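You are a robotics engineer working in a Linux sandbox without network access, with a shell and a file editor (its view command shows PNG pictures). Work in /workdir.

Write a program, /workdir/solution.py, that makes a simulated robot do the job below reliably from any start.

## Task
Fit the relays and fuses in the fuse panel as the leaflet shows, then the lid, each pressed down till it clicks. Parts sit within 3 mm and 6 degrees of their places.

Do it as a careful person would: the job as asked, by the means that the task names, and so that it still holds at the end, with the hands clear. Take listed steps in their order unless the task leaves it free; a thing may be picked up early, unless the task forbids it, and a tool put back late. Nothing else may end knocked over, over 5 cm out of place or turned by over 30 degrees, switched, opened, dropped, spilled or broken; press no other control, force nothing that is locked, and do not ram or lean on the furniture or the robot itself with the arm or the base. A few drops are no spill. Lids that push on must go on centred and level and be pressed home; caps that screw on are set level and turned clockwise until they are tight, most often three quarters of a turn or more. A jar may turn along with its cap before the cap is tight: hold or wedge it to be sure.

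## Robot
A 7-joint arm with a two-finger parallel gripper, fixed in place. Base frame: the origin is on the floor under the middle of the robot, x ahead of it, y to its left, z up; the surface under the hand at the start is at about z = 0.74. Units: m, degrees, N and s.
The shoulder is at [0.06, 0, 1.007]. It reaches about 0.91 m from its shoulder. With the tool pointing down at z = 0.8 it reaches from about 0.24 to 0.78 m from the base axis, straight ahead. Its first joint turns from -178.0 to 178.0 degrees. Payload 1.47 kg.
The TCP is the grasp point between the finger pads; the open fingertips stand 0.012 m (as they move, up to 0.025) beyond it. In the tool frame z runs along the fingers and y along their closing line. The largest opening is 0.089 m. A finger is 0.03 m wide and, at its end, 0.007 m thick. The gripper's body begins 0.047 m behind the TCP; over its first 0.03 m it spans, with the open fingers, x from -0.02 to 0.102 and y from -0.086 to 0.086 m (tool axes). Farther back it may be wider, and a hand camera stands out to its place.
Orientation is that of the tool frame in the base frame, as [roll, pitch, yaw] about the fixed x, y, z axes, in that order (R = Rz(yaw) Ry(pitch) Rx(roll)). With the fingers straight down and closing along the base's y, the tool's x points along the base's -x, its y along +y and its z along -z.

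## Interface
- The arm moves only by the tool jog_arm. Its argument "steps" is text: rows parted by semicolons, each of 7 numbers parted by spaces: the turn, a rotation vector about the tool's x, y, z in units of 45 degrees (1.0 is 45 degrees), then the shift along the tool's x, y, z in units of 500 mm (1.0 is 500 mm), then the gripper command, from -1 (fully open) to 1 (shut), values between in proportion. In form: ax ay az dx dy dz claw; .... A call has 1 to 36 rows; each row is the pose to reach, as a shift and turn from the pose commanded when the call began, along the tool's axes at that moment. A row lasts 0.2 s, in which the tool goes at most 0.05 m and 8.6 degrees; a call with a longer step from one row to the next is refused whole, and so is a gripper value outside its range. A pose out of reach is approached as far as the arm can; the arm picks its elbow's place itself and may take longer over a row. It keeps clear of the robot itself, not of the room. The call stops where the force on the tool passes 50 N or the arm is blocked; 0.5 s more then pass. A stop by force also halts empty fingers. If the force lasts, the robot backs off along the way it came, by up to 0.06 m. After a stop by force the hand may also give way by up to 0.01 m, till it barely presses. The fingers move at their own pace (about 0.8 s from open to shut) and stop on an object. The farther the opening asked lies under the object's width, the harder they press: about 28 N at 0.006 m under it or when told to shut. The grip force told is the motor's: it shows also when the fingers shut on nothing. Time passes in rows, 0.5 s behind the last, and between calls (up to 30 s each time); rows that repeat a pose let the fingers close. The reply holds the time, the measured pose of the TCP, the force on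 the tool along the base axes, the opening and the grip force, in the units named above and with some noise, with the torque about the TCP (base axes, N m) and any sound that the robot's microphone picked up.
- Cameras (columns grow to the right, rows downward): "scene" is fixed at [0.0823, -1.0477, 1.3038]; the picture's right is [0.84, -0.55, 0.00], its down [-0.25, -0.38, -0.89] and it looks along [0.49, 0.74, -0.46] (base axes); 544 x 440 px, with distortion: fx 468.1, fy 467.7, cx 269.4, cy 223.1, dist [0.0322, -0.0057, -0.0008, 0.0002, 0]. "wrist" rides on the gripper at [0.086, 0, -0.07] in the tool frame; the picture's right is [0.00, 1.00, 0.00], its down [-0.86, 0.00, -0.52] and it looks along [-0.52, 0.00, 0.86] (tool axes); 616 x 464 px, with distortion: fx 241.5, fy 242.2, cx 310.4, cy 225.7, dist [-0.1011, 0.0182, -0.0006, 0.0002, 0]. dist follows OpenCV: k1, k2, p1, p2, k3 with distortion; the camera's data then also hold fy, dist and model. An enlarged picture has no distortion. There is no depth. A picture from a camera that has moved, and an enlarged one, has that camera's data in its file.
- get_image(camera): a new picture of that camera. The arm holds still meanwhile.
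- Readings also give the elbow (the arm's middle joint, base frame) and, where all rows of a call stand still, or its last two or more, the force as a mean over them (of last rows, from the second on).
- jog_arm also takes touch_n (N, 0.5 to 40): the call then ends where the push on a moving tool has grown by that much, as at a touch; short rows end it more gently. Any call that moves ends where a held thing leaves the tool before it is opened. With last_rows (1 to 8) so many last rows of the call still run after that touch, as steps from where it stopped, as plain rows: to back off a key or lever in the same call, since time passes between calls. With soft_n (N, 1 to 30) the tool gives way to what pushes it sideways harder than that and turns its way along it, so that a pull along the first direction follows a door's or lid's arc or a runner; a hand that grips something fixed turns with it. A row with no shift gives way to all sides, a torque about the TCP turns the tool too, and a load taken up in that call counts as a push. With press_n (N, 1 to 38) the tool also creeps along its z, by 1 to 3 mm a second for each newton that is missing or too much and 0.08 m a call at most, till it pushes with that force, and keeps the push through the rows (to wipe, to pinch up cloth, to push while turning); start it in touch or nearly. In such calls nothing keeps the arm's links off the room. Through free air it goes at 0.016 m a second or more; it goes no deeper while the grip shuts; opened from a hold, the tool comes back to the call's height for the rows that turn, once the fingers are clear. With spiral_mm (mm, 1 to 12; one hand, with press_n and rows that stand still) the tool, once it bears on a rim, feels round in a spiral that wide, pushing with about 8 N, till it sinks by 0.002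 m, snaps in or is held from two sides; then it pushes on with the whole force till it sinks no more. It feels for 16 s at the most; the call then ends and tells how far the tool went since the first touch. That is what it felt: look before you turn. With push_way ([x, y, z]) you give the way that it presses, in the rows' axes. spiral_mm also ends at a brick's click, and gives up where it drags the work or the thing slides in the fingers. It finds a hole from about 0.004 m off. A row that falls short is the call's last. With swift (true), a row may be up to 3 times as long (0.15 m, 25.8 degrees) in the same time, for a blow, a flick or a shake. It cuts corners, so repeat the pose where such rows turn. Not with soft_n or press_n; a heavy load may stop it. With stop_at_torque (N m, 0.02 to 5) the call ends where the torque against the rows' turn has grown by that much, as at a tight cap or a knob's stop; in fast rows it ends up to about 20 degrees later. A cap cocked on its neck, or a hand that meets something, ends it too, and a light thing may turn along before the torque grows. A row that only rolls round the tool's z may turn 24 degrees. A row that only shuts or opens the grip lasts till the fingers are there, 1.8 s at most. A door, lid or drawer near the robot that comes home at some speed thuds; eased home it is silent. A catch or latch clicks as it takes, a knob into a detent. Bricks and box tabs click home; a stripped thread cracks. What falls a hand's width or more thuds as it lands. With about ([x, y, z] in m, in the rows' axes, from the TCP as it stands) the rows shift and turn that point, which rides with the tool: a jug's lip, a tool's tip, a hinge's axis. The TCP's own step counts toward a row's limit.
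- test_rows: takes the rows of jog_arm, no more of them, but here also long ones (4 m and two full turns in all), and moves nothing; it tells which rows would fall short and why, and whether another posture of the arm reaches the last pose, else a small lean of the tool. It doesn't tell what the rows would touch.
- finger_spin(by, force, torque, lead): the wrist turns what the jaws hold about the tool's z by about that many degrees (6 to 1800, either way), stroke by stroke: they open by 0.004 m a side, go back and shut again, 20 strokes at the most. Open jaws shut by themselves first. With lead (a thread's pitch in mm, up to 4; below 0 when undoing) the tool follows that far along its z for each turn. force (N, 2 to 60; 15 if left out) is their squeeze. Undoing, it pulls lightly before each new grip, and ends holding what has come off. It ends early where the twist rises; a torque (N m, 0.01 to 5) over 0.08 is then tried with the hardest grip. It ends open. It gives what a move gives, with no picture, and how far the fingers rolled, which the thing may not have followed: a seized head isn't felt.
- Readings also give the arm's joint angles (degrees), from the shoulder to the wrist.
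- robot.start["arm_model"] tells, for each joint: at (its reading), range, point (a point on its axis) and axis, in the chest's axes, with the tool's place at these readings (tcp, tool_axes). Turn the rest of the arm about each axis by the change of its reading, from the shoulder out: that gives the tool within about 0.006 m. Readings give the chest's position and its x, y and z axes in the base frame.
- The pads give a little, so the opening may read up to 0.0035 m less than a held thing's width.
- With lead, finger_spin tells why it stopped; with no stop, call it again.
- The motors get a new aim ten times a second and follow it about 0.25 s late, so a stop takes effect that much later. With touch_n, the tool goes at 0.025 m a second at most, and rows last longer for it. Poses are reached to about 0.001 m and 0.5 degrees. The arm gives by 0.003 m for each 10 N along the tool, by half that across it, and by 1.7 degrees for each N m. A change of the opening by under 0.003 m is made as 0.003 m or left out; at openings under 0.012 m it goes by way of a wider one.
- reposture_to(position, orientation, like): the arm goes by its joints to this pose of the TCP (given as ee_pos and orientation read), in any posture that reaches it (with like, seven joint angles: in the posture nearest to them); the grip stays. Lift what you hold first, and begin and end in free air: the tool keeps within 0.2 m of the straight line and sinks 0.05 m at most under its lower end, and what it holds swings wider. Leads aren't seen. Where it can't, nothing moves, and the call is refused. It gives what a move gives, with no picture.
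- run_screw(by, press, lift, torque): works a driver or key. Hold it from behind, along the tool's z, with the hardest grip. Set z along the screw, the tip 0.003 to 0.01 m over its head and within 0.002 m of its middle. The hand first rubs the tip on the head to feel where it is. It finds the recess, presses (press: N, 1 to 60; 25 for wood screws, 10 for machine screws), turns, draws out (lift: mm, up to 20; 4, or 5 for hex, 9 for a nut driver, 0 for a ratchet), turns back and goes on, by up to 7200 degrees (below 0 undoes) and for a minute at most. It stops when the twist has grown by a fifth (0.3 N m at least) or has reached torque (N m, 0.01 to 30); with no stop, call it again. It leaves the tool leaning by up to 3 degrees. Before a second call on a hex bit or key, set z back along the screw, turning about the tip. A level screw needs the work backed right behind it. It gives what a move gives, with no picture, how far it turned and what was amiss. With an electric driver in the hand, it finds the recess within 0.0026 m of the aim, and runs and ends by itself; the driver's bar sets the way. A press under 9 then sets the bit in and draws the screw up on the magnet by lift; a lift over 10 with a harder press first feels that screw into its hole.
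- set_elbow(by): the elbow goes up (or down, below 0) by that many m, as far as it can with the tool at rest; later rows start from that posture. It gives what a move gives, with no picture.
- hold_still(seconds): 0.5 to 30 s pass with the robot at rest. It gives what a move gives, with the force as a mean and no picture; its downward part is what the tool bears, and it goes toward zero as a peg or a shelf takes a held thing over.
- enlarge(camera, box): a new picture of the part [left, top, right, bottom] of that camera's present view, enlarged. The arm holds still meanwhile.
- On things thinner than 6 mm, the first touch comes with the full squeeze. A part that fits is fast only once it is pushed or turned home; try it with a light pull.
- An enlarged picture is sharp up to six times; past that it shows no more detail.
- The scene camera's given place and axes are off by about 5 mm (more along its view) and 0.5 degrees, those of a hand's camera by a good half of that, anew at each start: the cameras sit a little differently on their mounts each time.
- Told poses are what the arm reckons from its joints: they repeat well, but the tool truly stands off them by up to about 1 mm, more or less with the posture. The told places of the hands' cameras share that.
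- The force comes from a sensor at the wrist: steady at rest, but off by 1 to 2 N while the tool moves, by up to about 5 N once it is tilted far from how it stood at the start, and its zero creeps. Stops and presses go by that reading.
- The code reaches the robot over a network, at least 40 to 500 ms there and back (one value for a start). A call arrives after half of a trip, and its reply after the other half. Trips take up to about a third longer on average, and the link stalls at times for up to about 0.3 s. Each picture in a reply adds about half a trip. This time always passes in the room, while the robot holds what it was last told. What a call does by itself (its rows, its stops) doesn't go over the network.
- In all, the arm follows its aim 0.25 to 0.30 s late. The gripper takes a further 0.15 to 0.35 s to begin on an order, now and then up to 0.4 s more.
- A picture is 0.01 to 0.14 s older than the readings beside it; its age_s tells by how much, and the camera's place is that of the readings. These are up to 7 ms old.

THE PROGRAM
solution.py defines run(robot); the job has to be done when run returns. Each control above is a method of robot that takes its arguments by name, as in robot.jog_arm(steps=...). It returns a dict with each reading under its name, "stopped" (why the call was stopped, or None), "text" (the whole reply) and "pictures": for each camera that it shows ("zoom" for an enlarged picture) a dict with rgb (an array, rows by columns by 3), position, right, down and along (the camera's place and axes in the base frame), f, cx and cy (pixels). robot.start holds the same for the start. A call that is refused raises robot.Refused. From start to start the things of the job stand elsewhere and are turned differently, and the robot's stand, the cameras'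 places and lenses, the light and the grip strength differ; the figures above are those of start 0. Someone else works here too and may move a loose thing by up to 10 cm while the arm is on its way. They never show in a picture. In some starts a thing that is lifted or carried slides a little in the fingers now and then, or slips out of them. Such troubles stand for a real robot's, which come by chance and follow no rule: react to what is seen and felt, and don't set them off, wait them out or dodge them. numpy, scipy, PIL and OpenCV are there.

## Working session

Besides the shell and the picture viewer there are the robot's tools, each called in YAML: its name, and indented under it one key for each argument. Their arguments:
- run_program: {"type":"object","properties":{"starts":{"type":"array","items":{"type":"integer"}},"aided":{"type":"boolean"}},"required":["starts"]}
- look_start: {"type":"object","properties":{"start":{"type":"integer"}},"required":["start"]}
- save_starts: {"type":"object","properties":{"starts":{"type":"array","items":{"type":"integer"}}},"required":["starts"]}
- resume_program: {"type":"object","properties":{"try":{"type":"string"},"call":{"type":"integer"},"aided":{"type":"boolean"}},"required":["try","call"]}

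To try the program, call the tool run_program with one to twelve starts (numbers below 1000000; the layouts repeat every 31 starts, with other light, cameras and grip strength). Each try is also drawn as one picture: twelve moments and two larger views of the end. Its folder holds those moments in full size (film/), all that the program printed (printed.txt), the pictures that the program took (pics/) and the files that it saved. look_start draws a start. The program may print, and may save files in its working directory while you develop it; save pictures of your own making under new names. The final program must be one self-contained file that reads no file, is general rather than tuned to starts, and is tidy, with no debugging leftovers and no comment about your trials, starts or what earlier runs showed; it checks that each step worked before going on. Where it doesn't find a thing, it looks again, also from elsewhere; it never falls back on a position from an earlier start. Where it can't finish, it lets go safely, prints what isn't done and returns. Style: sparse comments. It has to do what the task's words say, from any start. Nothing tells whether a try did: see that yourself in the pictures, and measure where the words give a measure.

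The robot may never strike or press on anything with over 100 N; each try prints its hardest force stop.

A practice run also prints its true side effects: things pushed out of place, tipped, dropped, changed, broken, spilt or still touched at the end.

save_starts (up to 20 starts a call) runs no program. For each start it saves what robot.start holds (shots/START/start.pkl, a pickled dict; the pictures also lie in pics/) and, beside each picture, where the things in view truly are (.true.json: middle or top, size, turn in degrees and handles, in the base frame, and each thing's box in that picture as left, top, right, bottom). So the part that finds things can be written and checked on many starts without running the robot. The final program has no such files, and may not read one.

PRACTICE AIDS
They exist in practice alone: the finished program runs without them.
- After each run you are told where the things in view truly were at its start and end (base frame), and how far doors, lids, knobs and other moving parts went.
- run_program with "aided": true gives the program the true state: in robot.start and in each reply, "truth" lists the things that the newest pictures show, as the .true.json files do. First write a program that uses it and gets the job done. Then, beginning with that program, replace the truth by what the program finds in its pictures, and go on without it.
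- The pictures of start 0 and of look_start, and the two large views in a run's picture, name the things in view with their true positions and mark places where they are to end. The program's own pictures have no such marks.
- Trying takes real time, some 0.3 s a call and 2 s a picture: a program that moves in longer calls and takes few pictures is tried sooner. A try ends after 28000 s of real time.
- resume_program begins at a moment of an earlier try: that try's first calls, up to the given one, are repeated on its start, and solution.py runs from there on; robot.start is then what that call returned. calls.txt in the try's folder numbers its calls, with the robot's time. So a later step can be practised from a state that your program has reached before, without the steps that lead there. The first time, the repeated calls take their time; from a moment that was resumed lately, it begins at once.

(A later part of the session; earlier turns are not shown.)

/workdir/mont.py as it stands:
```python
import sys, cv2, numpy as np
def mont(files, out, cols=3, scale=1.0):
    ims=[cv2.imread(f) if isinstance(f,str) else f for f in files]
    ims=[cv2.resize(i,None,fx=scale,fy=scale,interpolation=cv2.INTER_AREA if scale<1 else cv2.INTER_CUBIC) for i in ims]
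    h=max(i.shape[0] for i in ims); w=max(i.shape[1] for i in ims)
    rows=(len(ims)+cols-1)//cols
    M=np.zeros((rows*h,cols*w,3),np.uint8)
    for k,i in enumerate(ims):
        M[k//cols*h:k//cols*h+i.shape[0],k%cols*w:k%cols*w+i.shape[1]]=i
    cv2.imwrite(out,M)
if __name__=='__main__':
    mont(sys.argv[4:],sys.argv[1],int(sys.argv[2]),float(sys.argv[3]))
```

View /workdir/v/a.png

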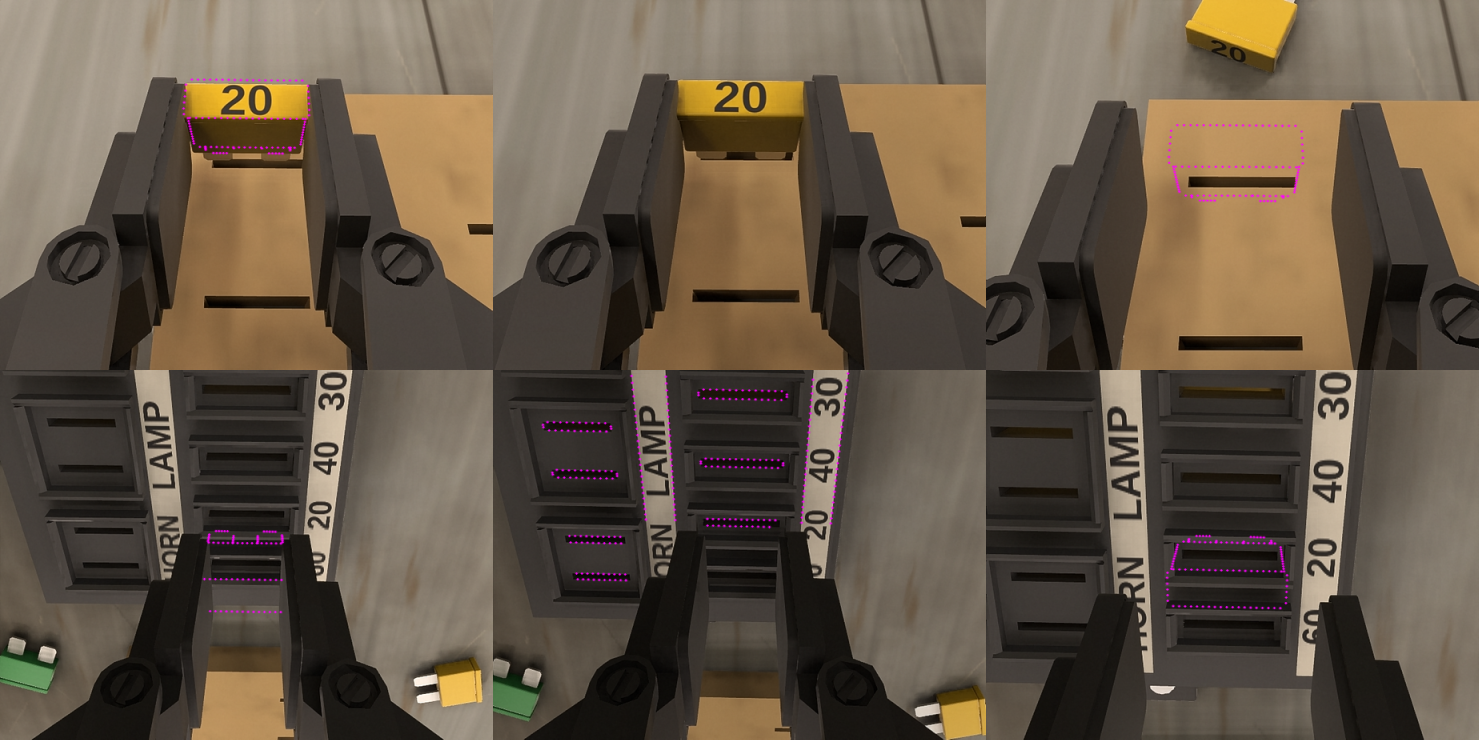

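```bash
cd /workdir; ls; ls runs src; cat src/a_base.py
```

```text
cal0.992.pkl
cal0.996.pkl
cal0.pkl
cal1.0.pkl
dev.py
ex2.py
explore.py
lib0.py
m1.py
m2.py
m3.py
m4.py
m5.py
m6.py
mont.py
pics
runs
shots
solution.py
src
start0
t1.py
tr.py
v
runs:
002_start1
004_start0
005_start0
006_start0
007_start0
008_start0
009_start0

src:
a_base.py
b_vision.py
c_things.py
d_arm.py
"""Fit the relays, the fuses and the lid of the fuse panel."""
import itertools

import cv2
import numpy as np
from scipy.spatial.transform import Rotation

MM = 0.001
EX, EY, EZ = np.eye(3)


# ---------------------------------------------------------------- geometry

def skew(v):
    return np.array([[0.0, -v[2], v[1]], [v[2], 0.0, -v[0]], [-v[1], v[0], 0.0]])


def rotation(vector):
    angle = np.sqrt(vector[0] ** 2 + vector[1] ** 2 + vector[2] ** 2)
    if angle < 1e-12:
        return np.eye(3)
    k = skew(np.asarray(vector) / angle)
    return np.eye(3) + np.sin(angle) * k + (1 - np.cos(angle)) * k @ k


def rotvec(matrix):
    return Rotation.from_matrix(matrix).as_rotvec()


def pose(position=(0, 0, 0), matrix=None):
    out = np.eye(4)
    out[:3, 3] = position
    if matrix is not None:
        out[:3, :3] = matrix
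    return out


def shift(x=0.0, y=0.0, z=0.0):
    return pose((x, y, z))


def turn(axis, degrees):
    return pose(matrix=rotation(np.asarray(axis) * np.radians(degrees)))


def inverse(t):
    return pose(-t[:3, :3].T @ t[:3, 3], t[:3, :3].T)


def apply(t, points):
    return np.asarray(points) @ t[:3, :3].T + t[:3, 3]


def unit(v):
    return np.asarray(v) / max(np.linalg.norm(v), 1e-12)


def heading(v):
    return np.degrees(np.arctan2(v[1], v[0]))


def wrap(degrees, period=360.0):
    return (degrees + period / 2) % period - period / 2


def gap(a, b):
    """Distance and angle in degrees between two poses."""
    cosine = (np.trace(a[:3, :3].T @ b[:3, :3]) - 1) / 2
    return np.linalg.norm(a[:3, 3] - b[:3, 3]), np.degrees(np.arccos(np.clip(cosine, -1, 1)))


def blend(a, b, share):
    step = rotvec(a[:3, :3].T @ b[:3, :3])
    return pose(a[:3, 3] + share * (b[:3, 3] - a[:3, 3]), a[:3, :3] @ rotation(share * step))


def tool_down(position, yaw, lean=0.0):
    """Fingers down, camera toward `yaw`; a positive lean lifts the camera's side."""
    return pose(position) @ turn(EZ, yaw) @ turn(EY, -lean) @ turn(EX, 180)


# -------------------------------------------------------------- kinematics

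class Kinematics:
    def __init__(self, start):
        model = start["arm_model"]
        chest = pose(start["chest position"], np.array(start["chest axes"]).T)
        self.at = np.radians(model["at"])
        self.low, self.high = np.radians(model["range"]).T
        self.points = apply(chest, model["point"])
        self.axes = np.array([unit(chest[:3, :3] @ a) for a in model["axis"]])
        tool = Rotation.from_matrix(np.array(model["tool_axes"]).T).as_matrix()
        self.tool = chest @ pose(model["tcp"], tool)
        self.shoulder = self.points[0]
        self.cross = np.array([skew(a) for a in self.axes])
        self.cross2 = self.cross @ self.cross

    def forward(self, q):
        """Tool pose, and each joint's point and axis."""
        d = (q - self.at)[:, None, None]
        turns = np.eye(3) + np.sin(d) * self.cross + (1 - np.cos(d)) * self.cross2
        r, t = np.eye(3), np.zeros(3)
        points, axes = np.empty((7, 3)), np.empty((7, 3))
        for i in range(7):
            points[i], axes[i] = r @ self.points[i] + t, r @ self.axes[i]
            r = r @ turns[i]
            t = points[i] - r @ self.points[i]
        return pose(t, r) @ self.tool, points, axes

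    def solve(self, target, seed, rounds=40):
        """Joint angles near the seed that reach the target, or None."""
        q = np.array(seed, float)
        margin = np.radians(4)
        low, high = self.low + margin, self.high - margin
        low[3] = np.radians(27)
        for _ in range(rounds):
            tool, points, axes = self.forward(q)
            miss = np.r_[target[:3, 3] - tool[:3, 3], 0.3 * rotvec(target[:3, :3] @ tool[:3, :3].T)]
            if miss @ miss < 1e-7:
                return q
            jac = np.vstack([np.cross(axes, tool[:3, 3] - points).T, 0.3 * axes.T])
            free = np.array([1, 1, 0.3, 1, 1, 1, 1.0])
            for _ in range(2):
                step = free * (jac.T @ np.linalg.solve((jac * free) @ jac.T + 1e-4 * np.eye(6), miss))
                stuck = ((q <= low) & (step < 0)) | ((q >= high) & (step > 0))
                if not stuck.any():
                    break
                free[stuck] = 0
            q = np.clip(q + step * min(1, 0.5 / max(np.abs(step).max(), 1e-9)), low, high)
        return None

    def postures(self, target):
        """Elbow-up postures that reach the target, the roomiest first."""
        wrist = apply(target, (0, 0, -0.247)) - self.shoulder
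        reach = np.linalg.norm(wrist)
        if reach > 0.73:
            return []
        bearing = heading(wrist)
        last = wrap(bearing - heading(target[:3, 0] + 0.01 * target[:3, 2]))
        arm = np.interp(reach, [0.3, 0.5, 0.7], [-15, 15, 55]), np.interp(reach, [0.3, 0.5, 0.7], [130, 95, 40])
        found = []
        for roll in [last] + [last - 360 * np.sign(last)] * bool(abs(last) > 110):
            seed = np.radians([bearing, arm[0], 0, arm[1], 0, 70, np.clip(roll, -160, 160)])
            q = self.solve(target, seed)
            if q is not None and abs(q[2]) < np.radians(60):
                found.append(q)
        return sorted(found, key=lambda q: -self.room(q))

    def room(self, q):
        return np.degrees(np.minimum(q - self.low, self.high - q).min())
```

```bash
cd /workdir; cat src/b_vision.py; cat src/c_things.py
```

```text
# ------------------------------------------------------------------ camera

CAMERA = pose((0.086, 0, -0.0706), np.array([[0, 1, 0], [-0.8563, 0, -0.5165], [-0.5165, 0, 0.8563]]).T)


class View:
    """One picture of the wrist camera; `mount` corrects the told camera pose."""

    def __init__(self, picture, mount):
        self.rgb = np.asarray(picture["rgb"], np.float32)
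        axes = np.array([picture["right"], picture["down"], picture["along"]]).T
        self.told = pose(picture["position"], Rotation.from_matrix(axes).as_matrix())
        self.mount = mount
        self.focal = np.array([picture["f"], picture.get("fy", picture["f"])])
        self.centre = np.array([picture["cx"], picture["cy"]])
        self.dist = np.array(picture.get("dist", np.zeros(5)), float)
        self.size = np.array(self.rgb.shape[1::-1])
        self.screens = []

    @property
    def camera(self):
        return self.told @ self.mount

    def pixels(self, points):
        """Pixels of points that are given in the camera's frame."""
        xy = points[..., :2] / np.maximum(points[..., 2:], 1e-3)
        if self.dist.any():
            k1, k2, p1, p2, k3 = self.dist
            x, y = xy[..., 0], xy[..., 1]
            r2 = np.minimum(x * x + y * y, 4.0)
            k = 1 + r2 * (k1 + r2 * (k2 + r2 * k3))
            xy = np.stack([x * k + 2 * p1 * x * y + p2 * (r2 + 2 * x * x),
                           y * k + 2 * p2 * x * y + p1 * (r2 + 2 * y * y)], -1)
        return xy * self.focal + self.centre

    def project(self, points):
        return self.pixels(apply(inverse(self.camera), points))

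    def inside(self, pixels, border=0):
        return np.all((pixels >= border) & (pixels <= self.size - 1 - border), -1)

    def on_plane(self, pixels, height):
        """Where the rays through these pixels meet a level plane."""
        matrix = np.array([[self.focal[0], 0, self.centre[0]], [0, self.focal[1], self.centre[1]], [0, 0, 1]])
        xy = cv2.undistortPoints(np.array(pixels, float).reshape(-1, 1, 2), matrix, self.dist)[:, 0]
        camera = self.camera
        rays = np.c_[xy, np.ones(len(xy))] @ camera[:3, :3].T
        return camera[:3, 3] + rays * (height - camera[2, 3]) / np.minimum(rays[:, 2:], -1e-3)

    def colours(self, pixels, image=None):
        image = self.rgb if image is None else image
        grid = pixels.astype(np.float32).reshape(len(pixels), -1, 2)
        out = cv2.remap(image, grid, None, cv2.INTER_LINEAR, borderMode=cv2.BORDER_REPLICATE)
        return out.reshape(pixels.shape[:-1] + image.shape[2:])

    def hidden(self, points):
        """Which of these points lie behind the hand or another known thing."""
        out = np.zeros(len(points), bool)
        for place, solid in self.screens:
            back = inverse(place)
            out |= solid.blocks(apply(back, self.camera[:3, 3]), apply(back, points))
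        return out


# ------------------------------------------------------------------ shapes

BRIGHT, DARK, EITHER = np.ones(3), -np.ones(3), np.zeros(3)


def spaced(half, step):
    count = max(int(round(2 * half / step)), 1)
    return (np.arange(count) + 0.5) * 2 * half / count - half


class Block:
    """A box with rounded edges, given by its ranges in mm."""

    def __init__(self, x, y, z, tint=EITHER, radius=0.0, trim=0.0, step=1.5, weight=1.0):
        low, high = np.array([x, y, z], float).T * MM
        self.middle, self.half = (low + high) / 2, (high - low) / 2
        self.tint, self.radius, self.weight = tint, radius * MM, weight
        core = self.half - self.radius
        rows = []
        for i, j, k in ((0, 1, 2), (1, 2, 0), (2, 0, 1)):
            if core[i] - trim * MM < 0.6 * MM:
                continue
            for along in spaced(core[i] - trim * MM, step * MM):
                for sj, sk in itertools.product((-1, 1), repeat=2):
                    t, a, b = np.eye(3)[i], sj * np.eye(3)[j], sk * np.eye(3)[k]
                    rows.append([self.middle + along * t + core[j] * a + core[k] * b, t, a, b])
        self.rim = np.array(rows).reshape(-1, 4, 3).transpose(1, 0, 2)

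    def outline(self, eye):
        points, tangents, a, b = self.rim
        normals = np.cross(tangents, points - eye)
        normals /= np.linalg.norm(normals, axis=1, keepdims=True) + 1e-12
        na, nb = (normals * a).sum(1), (normals * b).sum(1)
        keep = na * nb >= 0
        normals *= np.sign(na + nb)[:, None]
        return (points + self.radius * normals)[keep], tangents[keep], normals[keep]

    def blocks(self, eye, points):
        rays = points - eye
        rays[np.abs(rays) < 1e-9] = 1e-9
        half = np.maximum(self.half - 0.3 * self.radius, 1e-5)
        t1, t2 = (self.middle - half - eye) / rays, (self.middle + half - eye) / rays
        near, far = np.minimum(t1, t2).max(1), np.maximum(t1, t2).min(1)
        return (near < far) & (near < 1 - 1e-3) & (far > 0)


class Can(Block):
    """An upright cylinder with a rounded top."""

    def __init__(self, radius, z, rounding):
        super().__init__((-radius, radius), (-radius, radius), z, radius=rounding)
        self.girth = radius * MM

    def outline(self, eye):
        bearing = np.arctan2(eye[1], eye[0])
        spread = np.arccos(min(self.girth / (np.hypot(eye[0], eye[1]) + 1e-9), 1))
        heights = self.middle[2] + spaced(self.half[2] - self.radius, 1.5 * MM)
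        sides = np.repeat([bearing - spread, bearing + spread], len(heights))
        out = np.c_[np.cos(sides), np.sin(sides), 0 * sides]
        wall = self.girth * out + np.outer(np.tile(heights, 2), EZ)
        ring = np.arange(48) * np.pi / 24
        radial = np.c_[np.cos(ring), np.sin(ring), 0 * ring]
        tangents = np.cross(EZ, radial)
        rim = (self.girth - self.radius) * radial + (self.middle[2] + self.half[2] - self.radius) * EZ
        normals = np.cross(tangents, rim - eye)
        normals /= np.linalg.norm(normals, axis=1, keepdims=True)
        na, nb = (normals * radial).sum(1), normals[:, 2].copy()
        keep = na * nb >= 0
        normals *= np.sign(na + nb)[:, None]
        return (np.r_[wall, (rim + self.radius * normals)[keep]],
                np.r_[np.tile(EZ, (len(wall), 1)), tangents[keep]], np.r_[out, normals[keep]])

    def blocks(self, eye, points):
        rays = points - eye
        rays[np.abs(rays) < 1e-9] = 1e-9
        a, b = (rays[:, :2] ** 2).sum(1), rays[:, :2] @ eye[:2]
        root = np.sqrt(np.maximum(b * b - a * (eye[:2] @ eye[:2] - self.girth ** 2), 0))
        z1, z2 = [(self.middle[2] + s * self.half[2] - eye[2]) / rays[:, 2] for s in (-1, 1)]
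        near = np.maximum((-b - root) / a, np.minimum(z1, z2))
        far = np.minimum((-b + root) / a, np.maximum(z1, z2))
        return (near < far) & (near < 1 - 1e-3) & (far > 0)


class Patch:
    """A level rectangle that is brighter or darker than what surrounds it."""

    def __init__(self, x, y, z, tint, step=2.0, weight=1.0):
        low, high = np.array([x, y, (z, z)], float).T * MM
        middle, half = (low + high) / 2, (high - low) / 2
        self.tint, self.weight = tint, weight
        rows = []
        for i, sign in itertools.product((0, 1), (-1, 1)):
            t, out = np.eye(3)[i], sign * np.eye(3)[1 - i]
            for along in spaced(half[i] - 0.6 * MM, min(step * MM, half[i] / 3 + 0.4 * MM)):
                rows.append([middle + along * t + half[1 - i] * out, t, out])
        self.rim = np.array(rows).transpose(1, 0, 2)

    def outline(self, eye):
        return self.rim

    def blocks(self, eye, points):
        return np.zeros(len(points), bool)


class Outline:
    """The visible outline of a shape at a pose, as samples in one view."""

    def __init__(self, view, shape, place, screened=True):
        local = inverse(view.camera) @ place
        eye = inverse(local)[:3, 3]
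        pieces = [solid.outline(eye) for solid in shape]
        points, tangents, normals = (np.concatenate(v) for v in zip(*pieces))
        owner = np.repeat(np.arange(len(shape)), [len(p[0]) for p in pieces])
        keep = np.ones(len(points), bool)
        for i, solid in enumerate(shape):
            keep &= (owner == i) | ~solid.blocks(eye, points + 0.2 * MM * normals)
        if screened:
            keep &= ~view.hidden(apply(place, points))
        pixels = view.pixels(apply(local, points))
        along = view.pixels(apply(local, points + MM * tangents)) - pixels
        outward = view.pixels(apply(local, points + MM * normals)) - pixels
        length = np.linalg.norm(along, axis=1)
        keep &= view.inside(pixels, 3) & (length > 0.25 * length.max())
        across = np.c_[along[:, 1], -along[:, 0]] / (length[:, None] + 1e-9)
        across *= np.where((across * outward).sum(1) < 0, -1, 1)[:, None]
        self.points, self.pixels, self.across, self.owner = points[keep], pixels[keep], across[keep], owner[keep]
        self.tints = np.array([solid.tint for solid in shape])[self.owner]
        self.weights = np.array([solid.weight for solid in shape])[self.owner]
        self.scale = view.focal[0] * MM / np.linalg.norm(eye - points.mean(0))

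    def find_edges(self, view, reach):
        """Offset in pixels from each sample to the edge near it, and that edge's strength."""
        span = int(np.ceil(reach)) + 4
        steps = np.arange(-span, span + 1.0)
        side = np.c_[-self.across[:, 1], self.across[:, 0]] * np.clip(0.35 * self.scale, 0.5, 2.0)
        line = self.pixels[:, None] + steps[:, None] * self.across[:, None]
        profile = sum(view.colours(line + k * side[:, None]) for k in (-2, -1, 0, 1, 2)) / 5
        slope = (profile[:, :-4] + 2 * profile[:, 1:-3] - 2 * profile[:, 3:-1] - profile[:, 4:]) / 6
        power = np.linalg.norm(slope, axis=2)
        signed = (slope * self.tints[:, None]).sum(2) / (np.linalg.norm(self.tints, axis=1)[:, None] + 1e-9)
        gate = np.where(self.tints.any(1)[:, None], np.clip(2.5 * signed / (power + 1e-6), 0, 1), 1)
        left, mid, right = power[:, :-2], power[:, 1:-1], power[:, 2:]
        steps = steps[3:-3]
        strength = (mid * gate[:, 1:-1]) * ((mid >= left) & (mid >= right))
        best = (strength / (strength + 12) * np.exp(-0.5 * (steps / reach) ** 2)).argmax(1)
        at = np.arange(len(best)), best
        bend = np.minimum(left[at] - 2 * mid[at] + right[at], -1e-6)
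        return steps[best] + np.clip(0.5 * (left[at] - right[at]) / bend, -0.5, 0.5), strength[at]


class Fit:
    """Fits parameters so that outlines lie on picture edges.

    `scene(x)` lists (view, shape, pose) for the parameters x, which start at zero;
    `spread` is how far each of them is believed to stray.
    """

    def __init__(self, scene, spread, reaches=(2.5, 1.5, 1.0, 0.6, 0.4), faint=4.0):
        spread = np.array(spread, float)
        self.x = np.zeros(len(spread))
        self.support, self.seen, self.error, self.shares = 0.0, 0, spread, {}
        for reach in reaches:
            marks = []
            for view, shape, place in scene(self.x):
                line = Outline(view, shape, place)
                if len(line.points) < 3:
                    marks.append(None)
                    continue
                offset, strength = line.find_edges(view, max(reach * line.scale, 1.5))
                marks.append((line, line.pixels + offset[:, None] * line.across, strength))
            if not any(marks):
                return

            def misses(x):
                return np.concatenate([
                    ((view.project(apply(place, m[0].points)) - m[1]) * m[0].across).sum(1) / m[0].scale
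                    for (view, _, place), m in zip(scene(x), marks) if m])

            found = [m for m in marks if m]
            strength = np.concatenate([m[2] for m in found])
            weights = np.concatenate([m[0].weights for m in found])
            pixel = np.concatenate([np.full(len(m[2]), 1 / m[0].scale) for m in found])
            trust = strength ** 2 / (strength ** 2 + faint ** 2)
            miss = misses(self.x)
            jac = np.array([(misses(self.x + 1e-3 * s * e) - miss) / 1e-3
                            for s, e in zip(spread, np.eye(len(spread)))]).T
            noise = 0.25 + 0.5 * pixel
            step = np.zeros(len(spread))
            for _ in range(4):
                soft = np.maximum(0.4 * reach, 0.5 * pixel)
                w = weights * trust / (1 + ((miss + jac @ step) / soft) ** 2) / noise ** 2
                normal = (jac.T * w) @ jac + np.eye(len(spread))
                step = -np.linalg.solve(normal, jac.T @ (w * miss) + self.x / spread)
            self.x = self.x + step * spread
        self.misses = miss + jac @ step
        hits = trust * (np.abs(self.misses) < 0.25 + 0.6 * pixel)
        owner = np.concatenate([m[0].owner for m in found])
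        self.shares = {i: (hits[owner == i].sum(), (owner == i).sum()) for i in np.unique(owner)}
        self.support, self.seen = (weights * hits).sum() / weights.sum(), len(hits)
        self.error = np.sqrt(np.diag(np.linalg.inv(normal))) * spread


def twist(x):
    return pose(x[:3], rotation(x[3:6]))


def slide(x):
    """A small move on a level surface: x, y, turn, z."""
    return pose((x[0], x[1], x[3]), rotation(x[2] * EZ))


# ------------------------------------------------------------------ things
# A part's frame: origin under its body, z up, x along its slots.

TINTS = {"yellow": (0.5, 0.3, -0.8), "orange": (0.7, -0.1, -0.6), "red": (0.8, -0.4, -0.4),
         "green": (-0.6, 0.8, -0.2), "blue": (-0.6, -0.2, 0.8), "purple": (0.0, -0.8, 0.5),
         "black": DARK, "white": EITHER, "flasher": EITHER}
FUSES = ("yellow", "orange", "red", "green", "blue")
FUSE_BLADE, RELAY_BLADE = 12.6, 11.0


def blades(xs, ys, width, length):
    return [Block((x - width / 2, x + width / 2), (y - 0.5, y + 0.5), (-length, 0), radius=0.3, trim=1.3, step=1.0)
            for x in xs for y in ys]


def part_shape(kind):
    tint = np.array(TINTS[kind])
    if kind in FUSES:
        return [Block((-14, 14), (-4, 4), (0, 20), tint, 0.8), Block((-14.5, 14.5), (-4.5, 4.5), (19, 22), tint, 0.6),
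                *blades((-8, 8), (0,), 8, FUSE_BLADE)]
    pins = blades((-6, 6), (-8, 8), 6.3, RELAY_BLADE)
    if kind == "flasher":
        return [Block((-14, 14), (-14, 14), (0, 6), DARK, 0.8), Can(13, (6, 32), 2.0), *pins]
    return [Block((-14, 14), (-14, 14), (0, 27), tint, 1.2), *pins]


SHAPES = {kind: part_shape(kind) for kind in TINTS}

# The panel's frame: origin in the middle of its deck, x from the fuses to the relays.
DECK_HEIGHT, RACK_HEIGHT, RIM_HEIGHT = 35 * MM, 16 * MM, 5 * MM
FUSE_SOCKETS = [shift(-24 * MM, (88 - 22 * k) * MM) for k in range(9)]
RELAY_SOCKETS = [shift(27 * MM, (82 - 41 * k) * MM) for k in range(5)]
RACK_SLOTS = ([shift(-35 * MM, (72 - 36 * k) * MM) for k in range(5)]
              + [shift(35 * MM, (54 - 36 * k) * MM) for k in range(4)])
RACK_PAIRS = [shift(0, 60 * k * MM) for k in range(-2, 3)]


def slots(places, length, offsets=(0,)):
    return [Patch((x - length / 2, x + length / 2), (y + d - 1.33, y + d + 1.33), 0, DARK)
            for x, y in (p[:2, 3] / MM for p in places) for d in offsets]


STRIPS = [Patch((x - 5, x + 5), (-105, 105), 0.3, BRIGHT) for x in (-49.5, 3.5)]
PANEL = STRIPS + slots(FUSE_SOCKETS, 26.3) + slots(RELAY_SOCKETS, 20.9, (-8, 8))
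FUSE_RACK = [Patch((-60.2, 60.2), (-95.5, 95.5), 0, EITHER, weight=0.3)] + slots(RACK_SLOTS, 26.3)
RELAY_RACK = [Patch((-25, 25), (-145.5, 145.5), 0, EITHER, weight=0.3)] + slots(RACK_PAIRS, 20.9, (-8, 8))
LID = [Block((-59.5, 59.5), (-113.5, 113.5), (0, 60), step=4, weight=0.5), Block((-7, 7), (-30, 30), (60, 74), DARK, 1.5)]
RIMS = [Block(*ranges, (0, 4.5))
        for places, a, b in ((FUSE_SOCKETS, 15.5, 5.5), (RELAY_SOCKETS, 15, 15))
        for x, y in (p[:2, 3] / MM for p in places)
        for ranges in (((x - a - 2, x + a + 2), (y - b - 2, y - b)), ((x - a - 2, x + a + 2), (y + b, y + b + 2)),
                       ((x - a - 2, x - a), (y - b, y + b)), ((x + a, x + a + 2), (y - b, y + b)))]


def fingertip(width):
    """How far the fingertips stand beyond the TCP at this opening."""
    return np.interp(width / MM, [0, 15, 29, 45, 60, 70, 80, 89], [24.9, 25.5, 25.3, 24, 21.6, 19.3, 16, 12]) * MM


def hand_ranges(width):
    """The hand as boxes in the tool frame, in mm: pads first, the camera last."""
    w, tip = width / 2 / MM, fingertip(width) / MM
    link = min(w + 52, 87)
    return [((-15, 15), (w, w + 7), (tip - 45, tip)), ((-15, 15), (-w - 7, -w), (tip - 45, tip)),
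            ((-9, 9), (w + 7, w + 14), (tip - 45, tip - 13)), ((-9, 9), (-w - 14, -w - 7), (tip - 45, tip - 13)),
            ((-15, 15), (w, w + 22), (tip - 60, tip - 40)), ((-15, 15), (-w - 22, -w), (tip - 60, tip - 40)),
            ((-15, 15), (-link, link), (-85, tip - 55)), ((-27, 27), (-52, 52), (-80, -42)),
            ((-37, 37), (-52, 52), (-225, -80)), ((-57, -30), (-17, 17), (-130, -81)),
            ((30, 85), (-8, 8), (-128, -88)), ((72, 108), (-15, 15), (-107, -61))]
```

```bash
cd /workdir; cat src/d_arm.py; cat ex2.py; cat dev.py; cat tr.py; nproc; free -g
```

```text
# --------------------------------------------------------------------- arm

OPEN = 0.089


class Failed(Exception):
    """A step did not work."""


class Arm:
    def __init__(self, robot):
        self.robot = robot
        self.kinematics = Kinematics(robot.start)
        self.mount = np.eye(4)
        self.opening = OPEN
        self.clicks = 0
        self.note(robot.start)

    def note(self, reply):
        self.tool = pose(reply["ee_pos"], Rotation.from_euler("xyz", reply["orientation"], degrees=True).as_matrix())
        self.joints = np.radians(reply["joint angles"])
        self.force = np.array(reply.get("mean force", reply["ft_force"]), float)
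        self.width, self.squeeze = reply["width"], reply["grip_force"]
        self.stopped, self.text = reply["stopped"], reply["text"]
        self.clicks += "click" in self.text.lower()

    def follow(self, path, **options):
        """One call through these poses, each a row."""
        claw = np.clip(1 - 2 * self.opening / OPEN, -1, 1)
        back = inverse(self.tool)
        rows = [[*np.degrees(rotvec(step[:3, :3])) / 45, *step[:3, 3] / 0.5, claw] for step in (back @ p for p in path)]
        steps = ";".join(" ".join(f"{v:.6f}" for v in row) for row in rows)
        self.note(self.robot.jog_arm(steps=steps, **options))

    def move(self, goal, step=0.03, rest=1, **options):
        """A straight move; tells whether it ran to its end."""
        start = self.tool
        distance, angle = gap(start, goal)
        count = int(np.ceil(max(distance / step, angle / 7, 1)))
        path = [blend(start, goal, k / count) for k in range(1, count + 1)] + [goal] * rest
        while path:
            self.follow(path[:22], **options)
            path = path[22:]
            if self.stopped:
                return False
        return True

    def settle(self, goal, distance=0.25 * MM, angle=0.25):
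        for _ in range(3):
            off = gap(self.tool, goal)
            if off[0] < distance and off[1] < angle:
                return
            self.move(goal)

    def rise(self, height, step=0.03):
        return self.move(shift(z=height) @ self.tool, step)

    def feel(self, way, force=2.5, step=2 * MM):
        """Move along `way` till something is touched; tells whether it was."""
        return not self.move(shift(*way) @ self.tool, step, rest=0, touch_n=force)

    def grip(self, opening):
        self.opening = opening
        self.follow([self.tool])

    def pause(self):
        self.note(self.robot.hold_still(seconds=0.5))

    def reposture(self, goal, joints):
        angles = Rotation.from_matrix(goal[:3, :3]).as_euler("xyz", degrees=True)
        self.note(self.robot.reposture_to(position=goal[:3, 3].tolist(), orientation=angles.tolist(),
                                          like=np.degrees(joints).tolist()))

    def screened(self, picture):
        view = View(picture, self.mount)
        tool = view.told @ inverse(CAMERA)
        view.screens = [(tool, Block(*ranges, step=50)) for ranges in hand_ranges(self.width + 1.5 * MM)[:8]]
        return view

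    def look(self):
        return self.screened(self.robot.get_image(camera="wrist")["pictures"]["wrist"])

    def zoom(self, point, radius):
        """An enlarged picture of what lies within `radius` of a point."""
        lens = View(self.robot.start["pictures"]["wrist"], self.mount)
        lens.told = self.tool @ CAMERA
        ball = np.asarray(point) + radius * np.r_[np.eye(3), -np.eye(3)] @ lens.camera[:3, :3].T
        pixels = lens.project(ball)
        half = np.maximum((pixels.max(0) - pixels.min(0)) / lens.size, 1 / 6).max() * lens.size / 2
        half = np.minimum(half, lens.size / 2)
        middle = np.clip(lens.project(np.asarray(point)), half, lens.size - half)
        box = [int(round(v)) for v in (*(middle - half), *(middle + half))]
        return self.screened(self.robot.enlarge(camera="wrist", box=box)["pictures"]["zoom"])


def aimed(point, distance, yaw, lean):
    """The tool pose at which the camera looks at a point from a distance."""
    tool = tool_down((0, 0, 0), yaw, lean)
    return shift(*(np.asarray(point) - apply(tool @ CAMERA, (0, 0, distance)))) @ tool

import pickle
LOG=open('log.txt','w')
def say(a,tag=''):
    extra=[x[:90] for x in a.text.split('\n') if x.split(':')[0] not in ('time','ee_pos','orientation','ft_force','moment','width','grip_force','joint angles','elbow','chest position','chest axes',"joints allow a turn about the tool's z of",'mean force')]
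    print(tag,np.round(a.tool[:3,3]*1e3,1),'F',a.force.round(1),'w',a.width,extra,file=LOG,flush=True)
def note(*a): print(*a,file=LOG,flush=True)
def keep(name,view,*items):
    im=cv2.cvtColor(view.rgb.astype(np.uint8),cv2.COLOR_RGB2BGR)
    for shape,T in items:
        for p in Outline(view,shape,T).pixels: cv2.circle(im,tuple(np.round(p*16).astype(int)),14,(255,0,255),-1,cv2.LINE_AA,4)
    cv2.imwrite(name+'.png',im); pickle.dump((view.__dict__|{'screens':[]},[T for _,T in items]),open(name+'.pkl','wb'))
def jump(a,T): a.reposture(T,a.kinematics.postures(T)[0])
np.set_printoptions(precision=2,suppress=True,linewidth=200)
def show(D): return np.r_[D[:3,3]*1e3,np.degrees(rotvec(D[:3,:3]))]
M0=twist(np.r_[np.array([2.65,2.72,-1.75])*MM,np.radians([-.2,-.03,-.55])])
PAN=pose((0.5801,-0.1015,0.7759))@turn(EZ,-0.257)@shift(.023)
RACK=PAN@shift(-.020,.270,-.019)
def inhand(a,v,S,H):
    tool=v.told@inverse(CAMERA)
    mid=H@shift(z=.01)
    f=Fit(lambda x:[(v,S,tool@pose(mid[:3,3])@twist(x)@pose(-mid[:3,3])@H)],[.002,.001,.002,.01,.06,.01],reaches=(3,2,1.5,1,.6,.4))
    H2=pose(mid[:3,3])@twist(f.x)@pose(-mid[:3,3])@H
    note('inhand',show(twist(f.x)),round(f.support,2),f.seen,'err',f.error*1e3)
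    return H2,tool
def fixture(v,S,T):
    f=Fit(lambda x:[(v,S,T@slide(x))],[.002,.002,.01,.001],reaches=(3,2,1.5,1,.6,.4))
    note('fix',show(slide(f.x)),round(f.support,2),f.seen)
    return T@slide(f.x)
import os; os.environ["OPENBLAS_NUM_THREADS"]="1"
import pickle,cv2,numpy as np,glob
from mont import mont
def P(run,n): return pickle.load(open(f'{glob.glob(f"runs/{run}*")[0]}/{n}.pkl','rb'))
def L(run,n): return cv2.cvtColor(list(P(run,n)['pictures'].values())[0]['rgb'],cv2.COLOR_RGB2BGR)
import glob as _g
for _f in sorted(_g.glob('/workdir/src/[a-y]_*.py')): exec(compile(open(_f).read(),_f,'exec'))
def V(run,n,mount=None): return View(list(P(run,n)['pictures'].values())[0],np.eye(4) if mount is None else mount)
def draw(view,items,sc=1,img=None):
    im=cv2.cvtColor(view.rgb.astype(np.uint8),cv2.COLOR_RGB2BGR) if img is None else img
    if sc!=1: im=cv2.resize(im,None,fx=sc,fy=sc,interpolation=cv2.INTER_CUBIC)
    for shape,T in items:
        o=Outline(view,shape,T)
        for p in o.pixels: cv2.circle(im,tuple(np.round(((p+.5)*sc-.5)*16).astype(int)),14,(255,0,255),-1,cv2.LINE_AA,4)
    return im
def rect(view,T,xr,yr,z,res=0.2):
    xs=np.arange(xr[1],xr[0],-res); ys=np.arange(yr[1],yr[0],-res)
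    G=np.stack(np.broadcast_arrays(xs[:,None],ys[None,:],z),-1)*MM
    return view.colours(view.project(apply(T,G)))
def tri(obs):
    A=[];b=[]
    for v,px in obs:
        c=v.camera[:3,3]; d=unit(v.on_plane([px],0.5)[0]-c); M=np.eye(3)-np.outer(d,d); A.append(M); b.append(M@c)
    return np.linalg.lstsq(np.vstack(A),np.concatenate(b),rcond=None)[0]
import json,pickle,numpy as np
def truth(s):
    a=json.load(open(f'shots/{s}/pics/000_wrist.true.json'))['things']; b=json.load(open(f'shots/{s}/pics/000_scene.true.json'))['things']
    out=list(a)
    for t in b:
        if not any(t['centre']==u['centre'] for u in out): out.append(t)
    return out
if __name__=='__main__':
  for s in range(33):
    d=pickle.load(open(f'shots/{s}/start.pkl','rb'))
    T=truth(s)
    print('==',s,len(T),d['ee_pos'],d['orientation'],d['joint angles'],'f',d['pictures']['wrist']['f'], d['pictures']['wrist']['rgb'].shape)
    print('  '+'; '.join(f"{t['name'].split()[0]}{'R' if 'relay' in t['name'] else ''} {t['centre'][0]:.2f},{t['centre'][1]:.2f}"+(f" z{t['centre'][2]} tilt{t['tilt']}" if abs(t['tilt']-90)>3 and 'lid' not in t['name'] else '')+(f" yaw{t['yaw']} z{t['foot_top_z']}" if 'lid' in t['name'] else '') for t in sorted(T,key=lambda t:t['name'][::-1])))
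2
               total        used        free      shared  buff/cache   available
Mem:               3           0           3           0           0           3
Swap:              0           0           0
```

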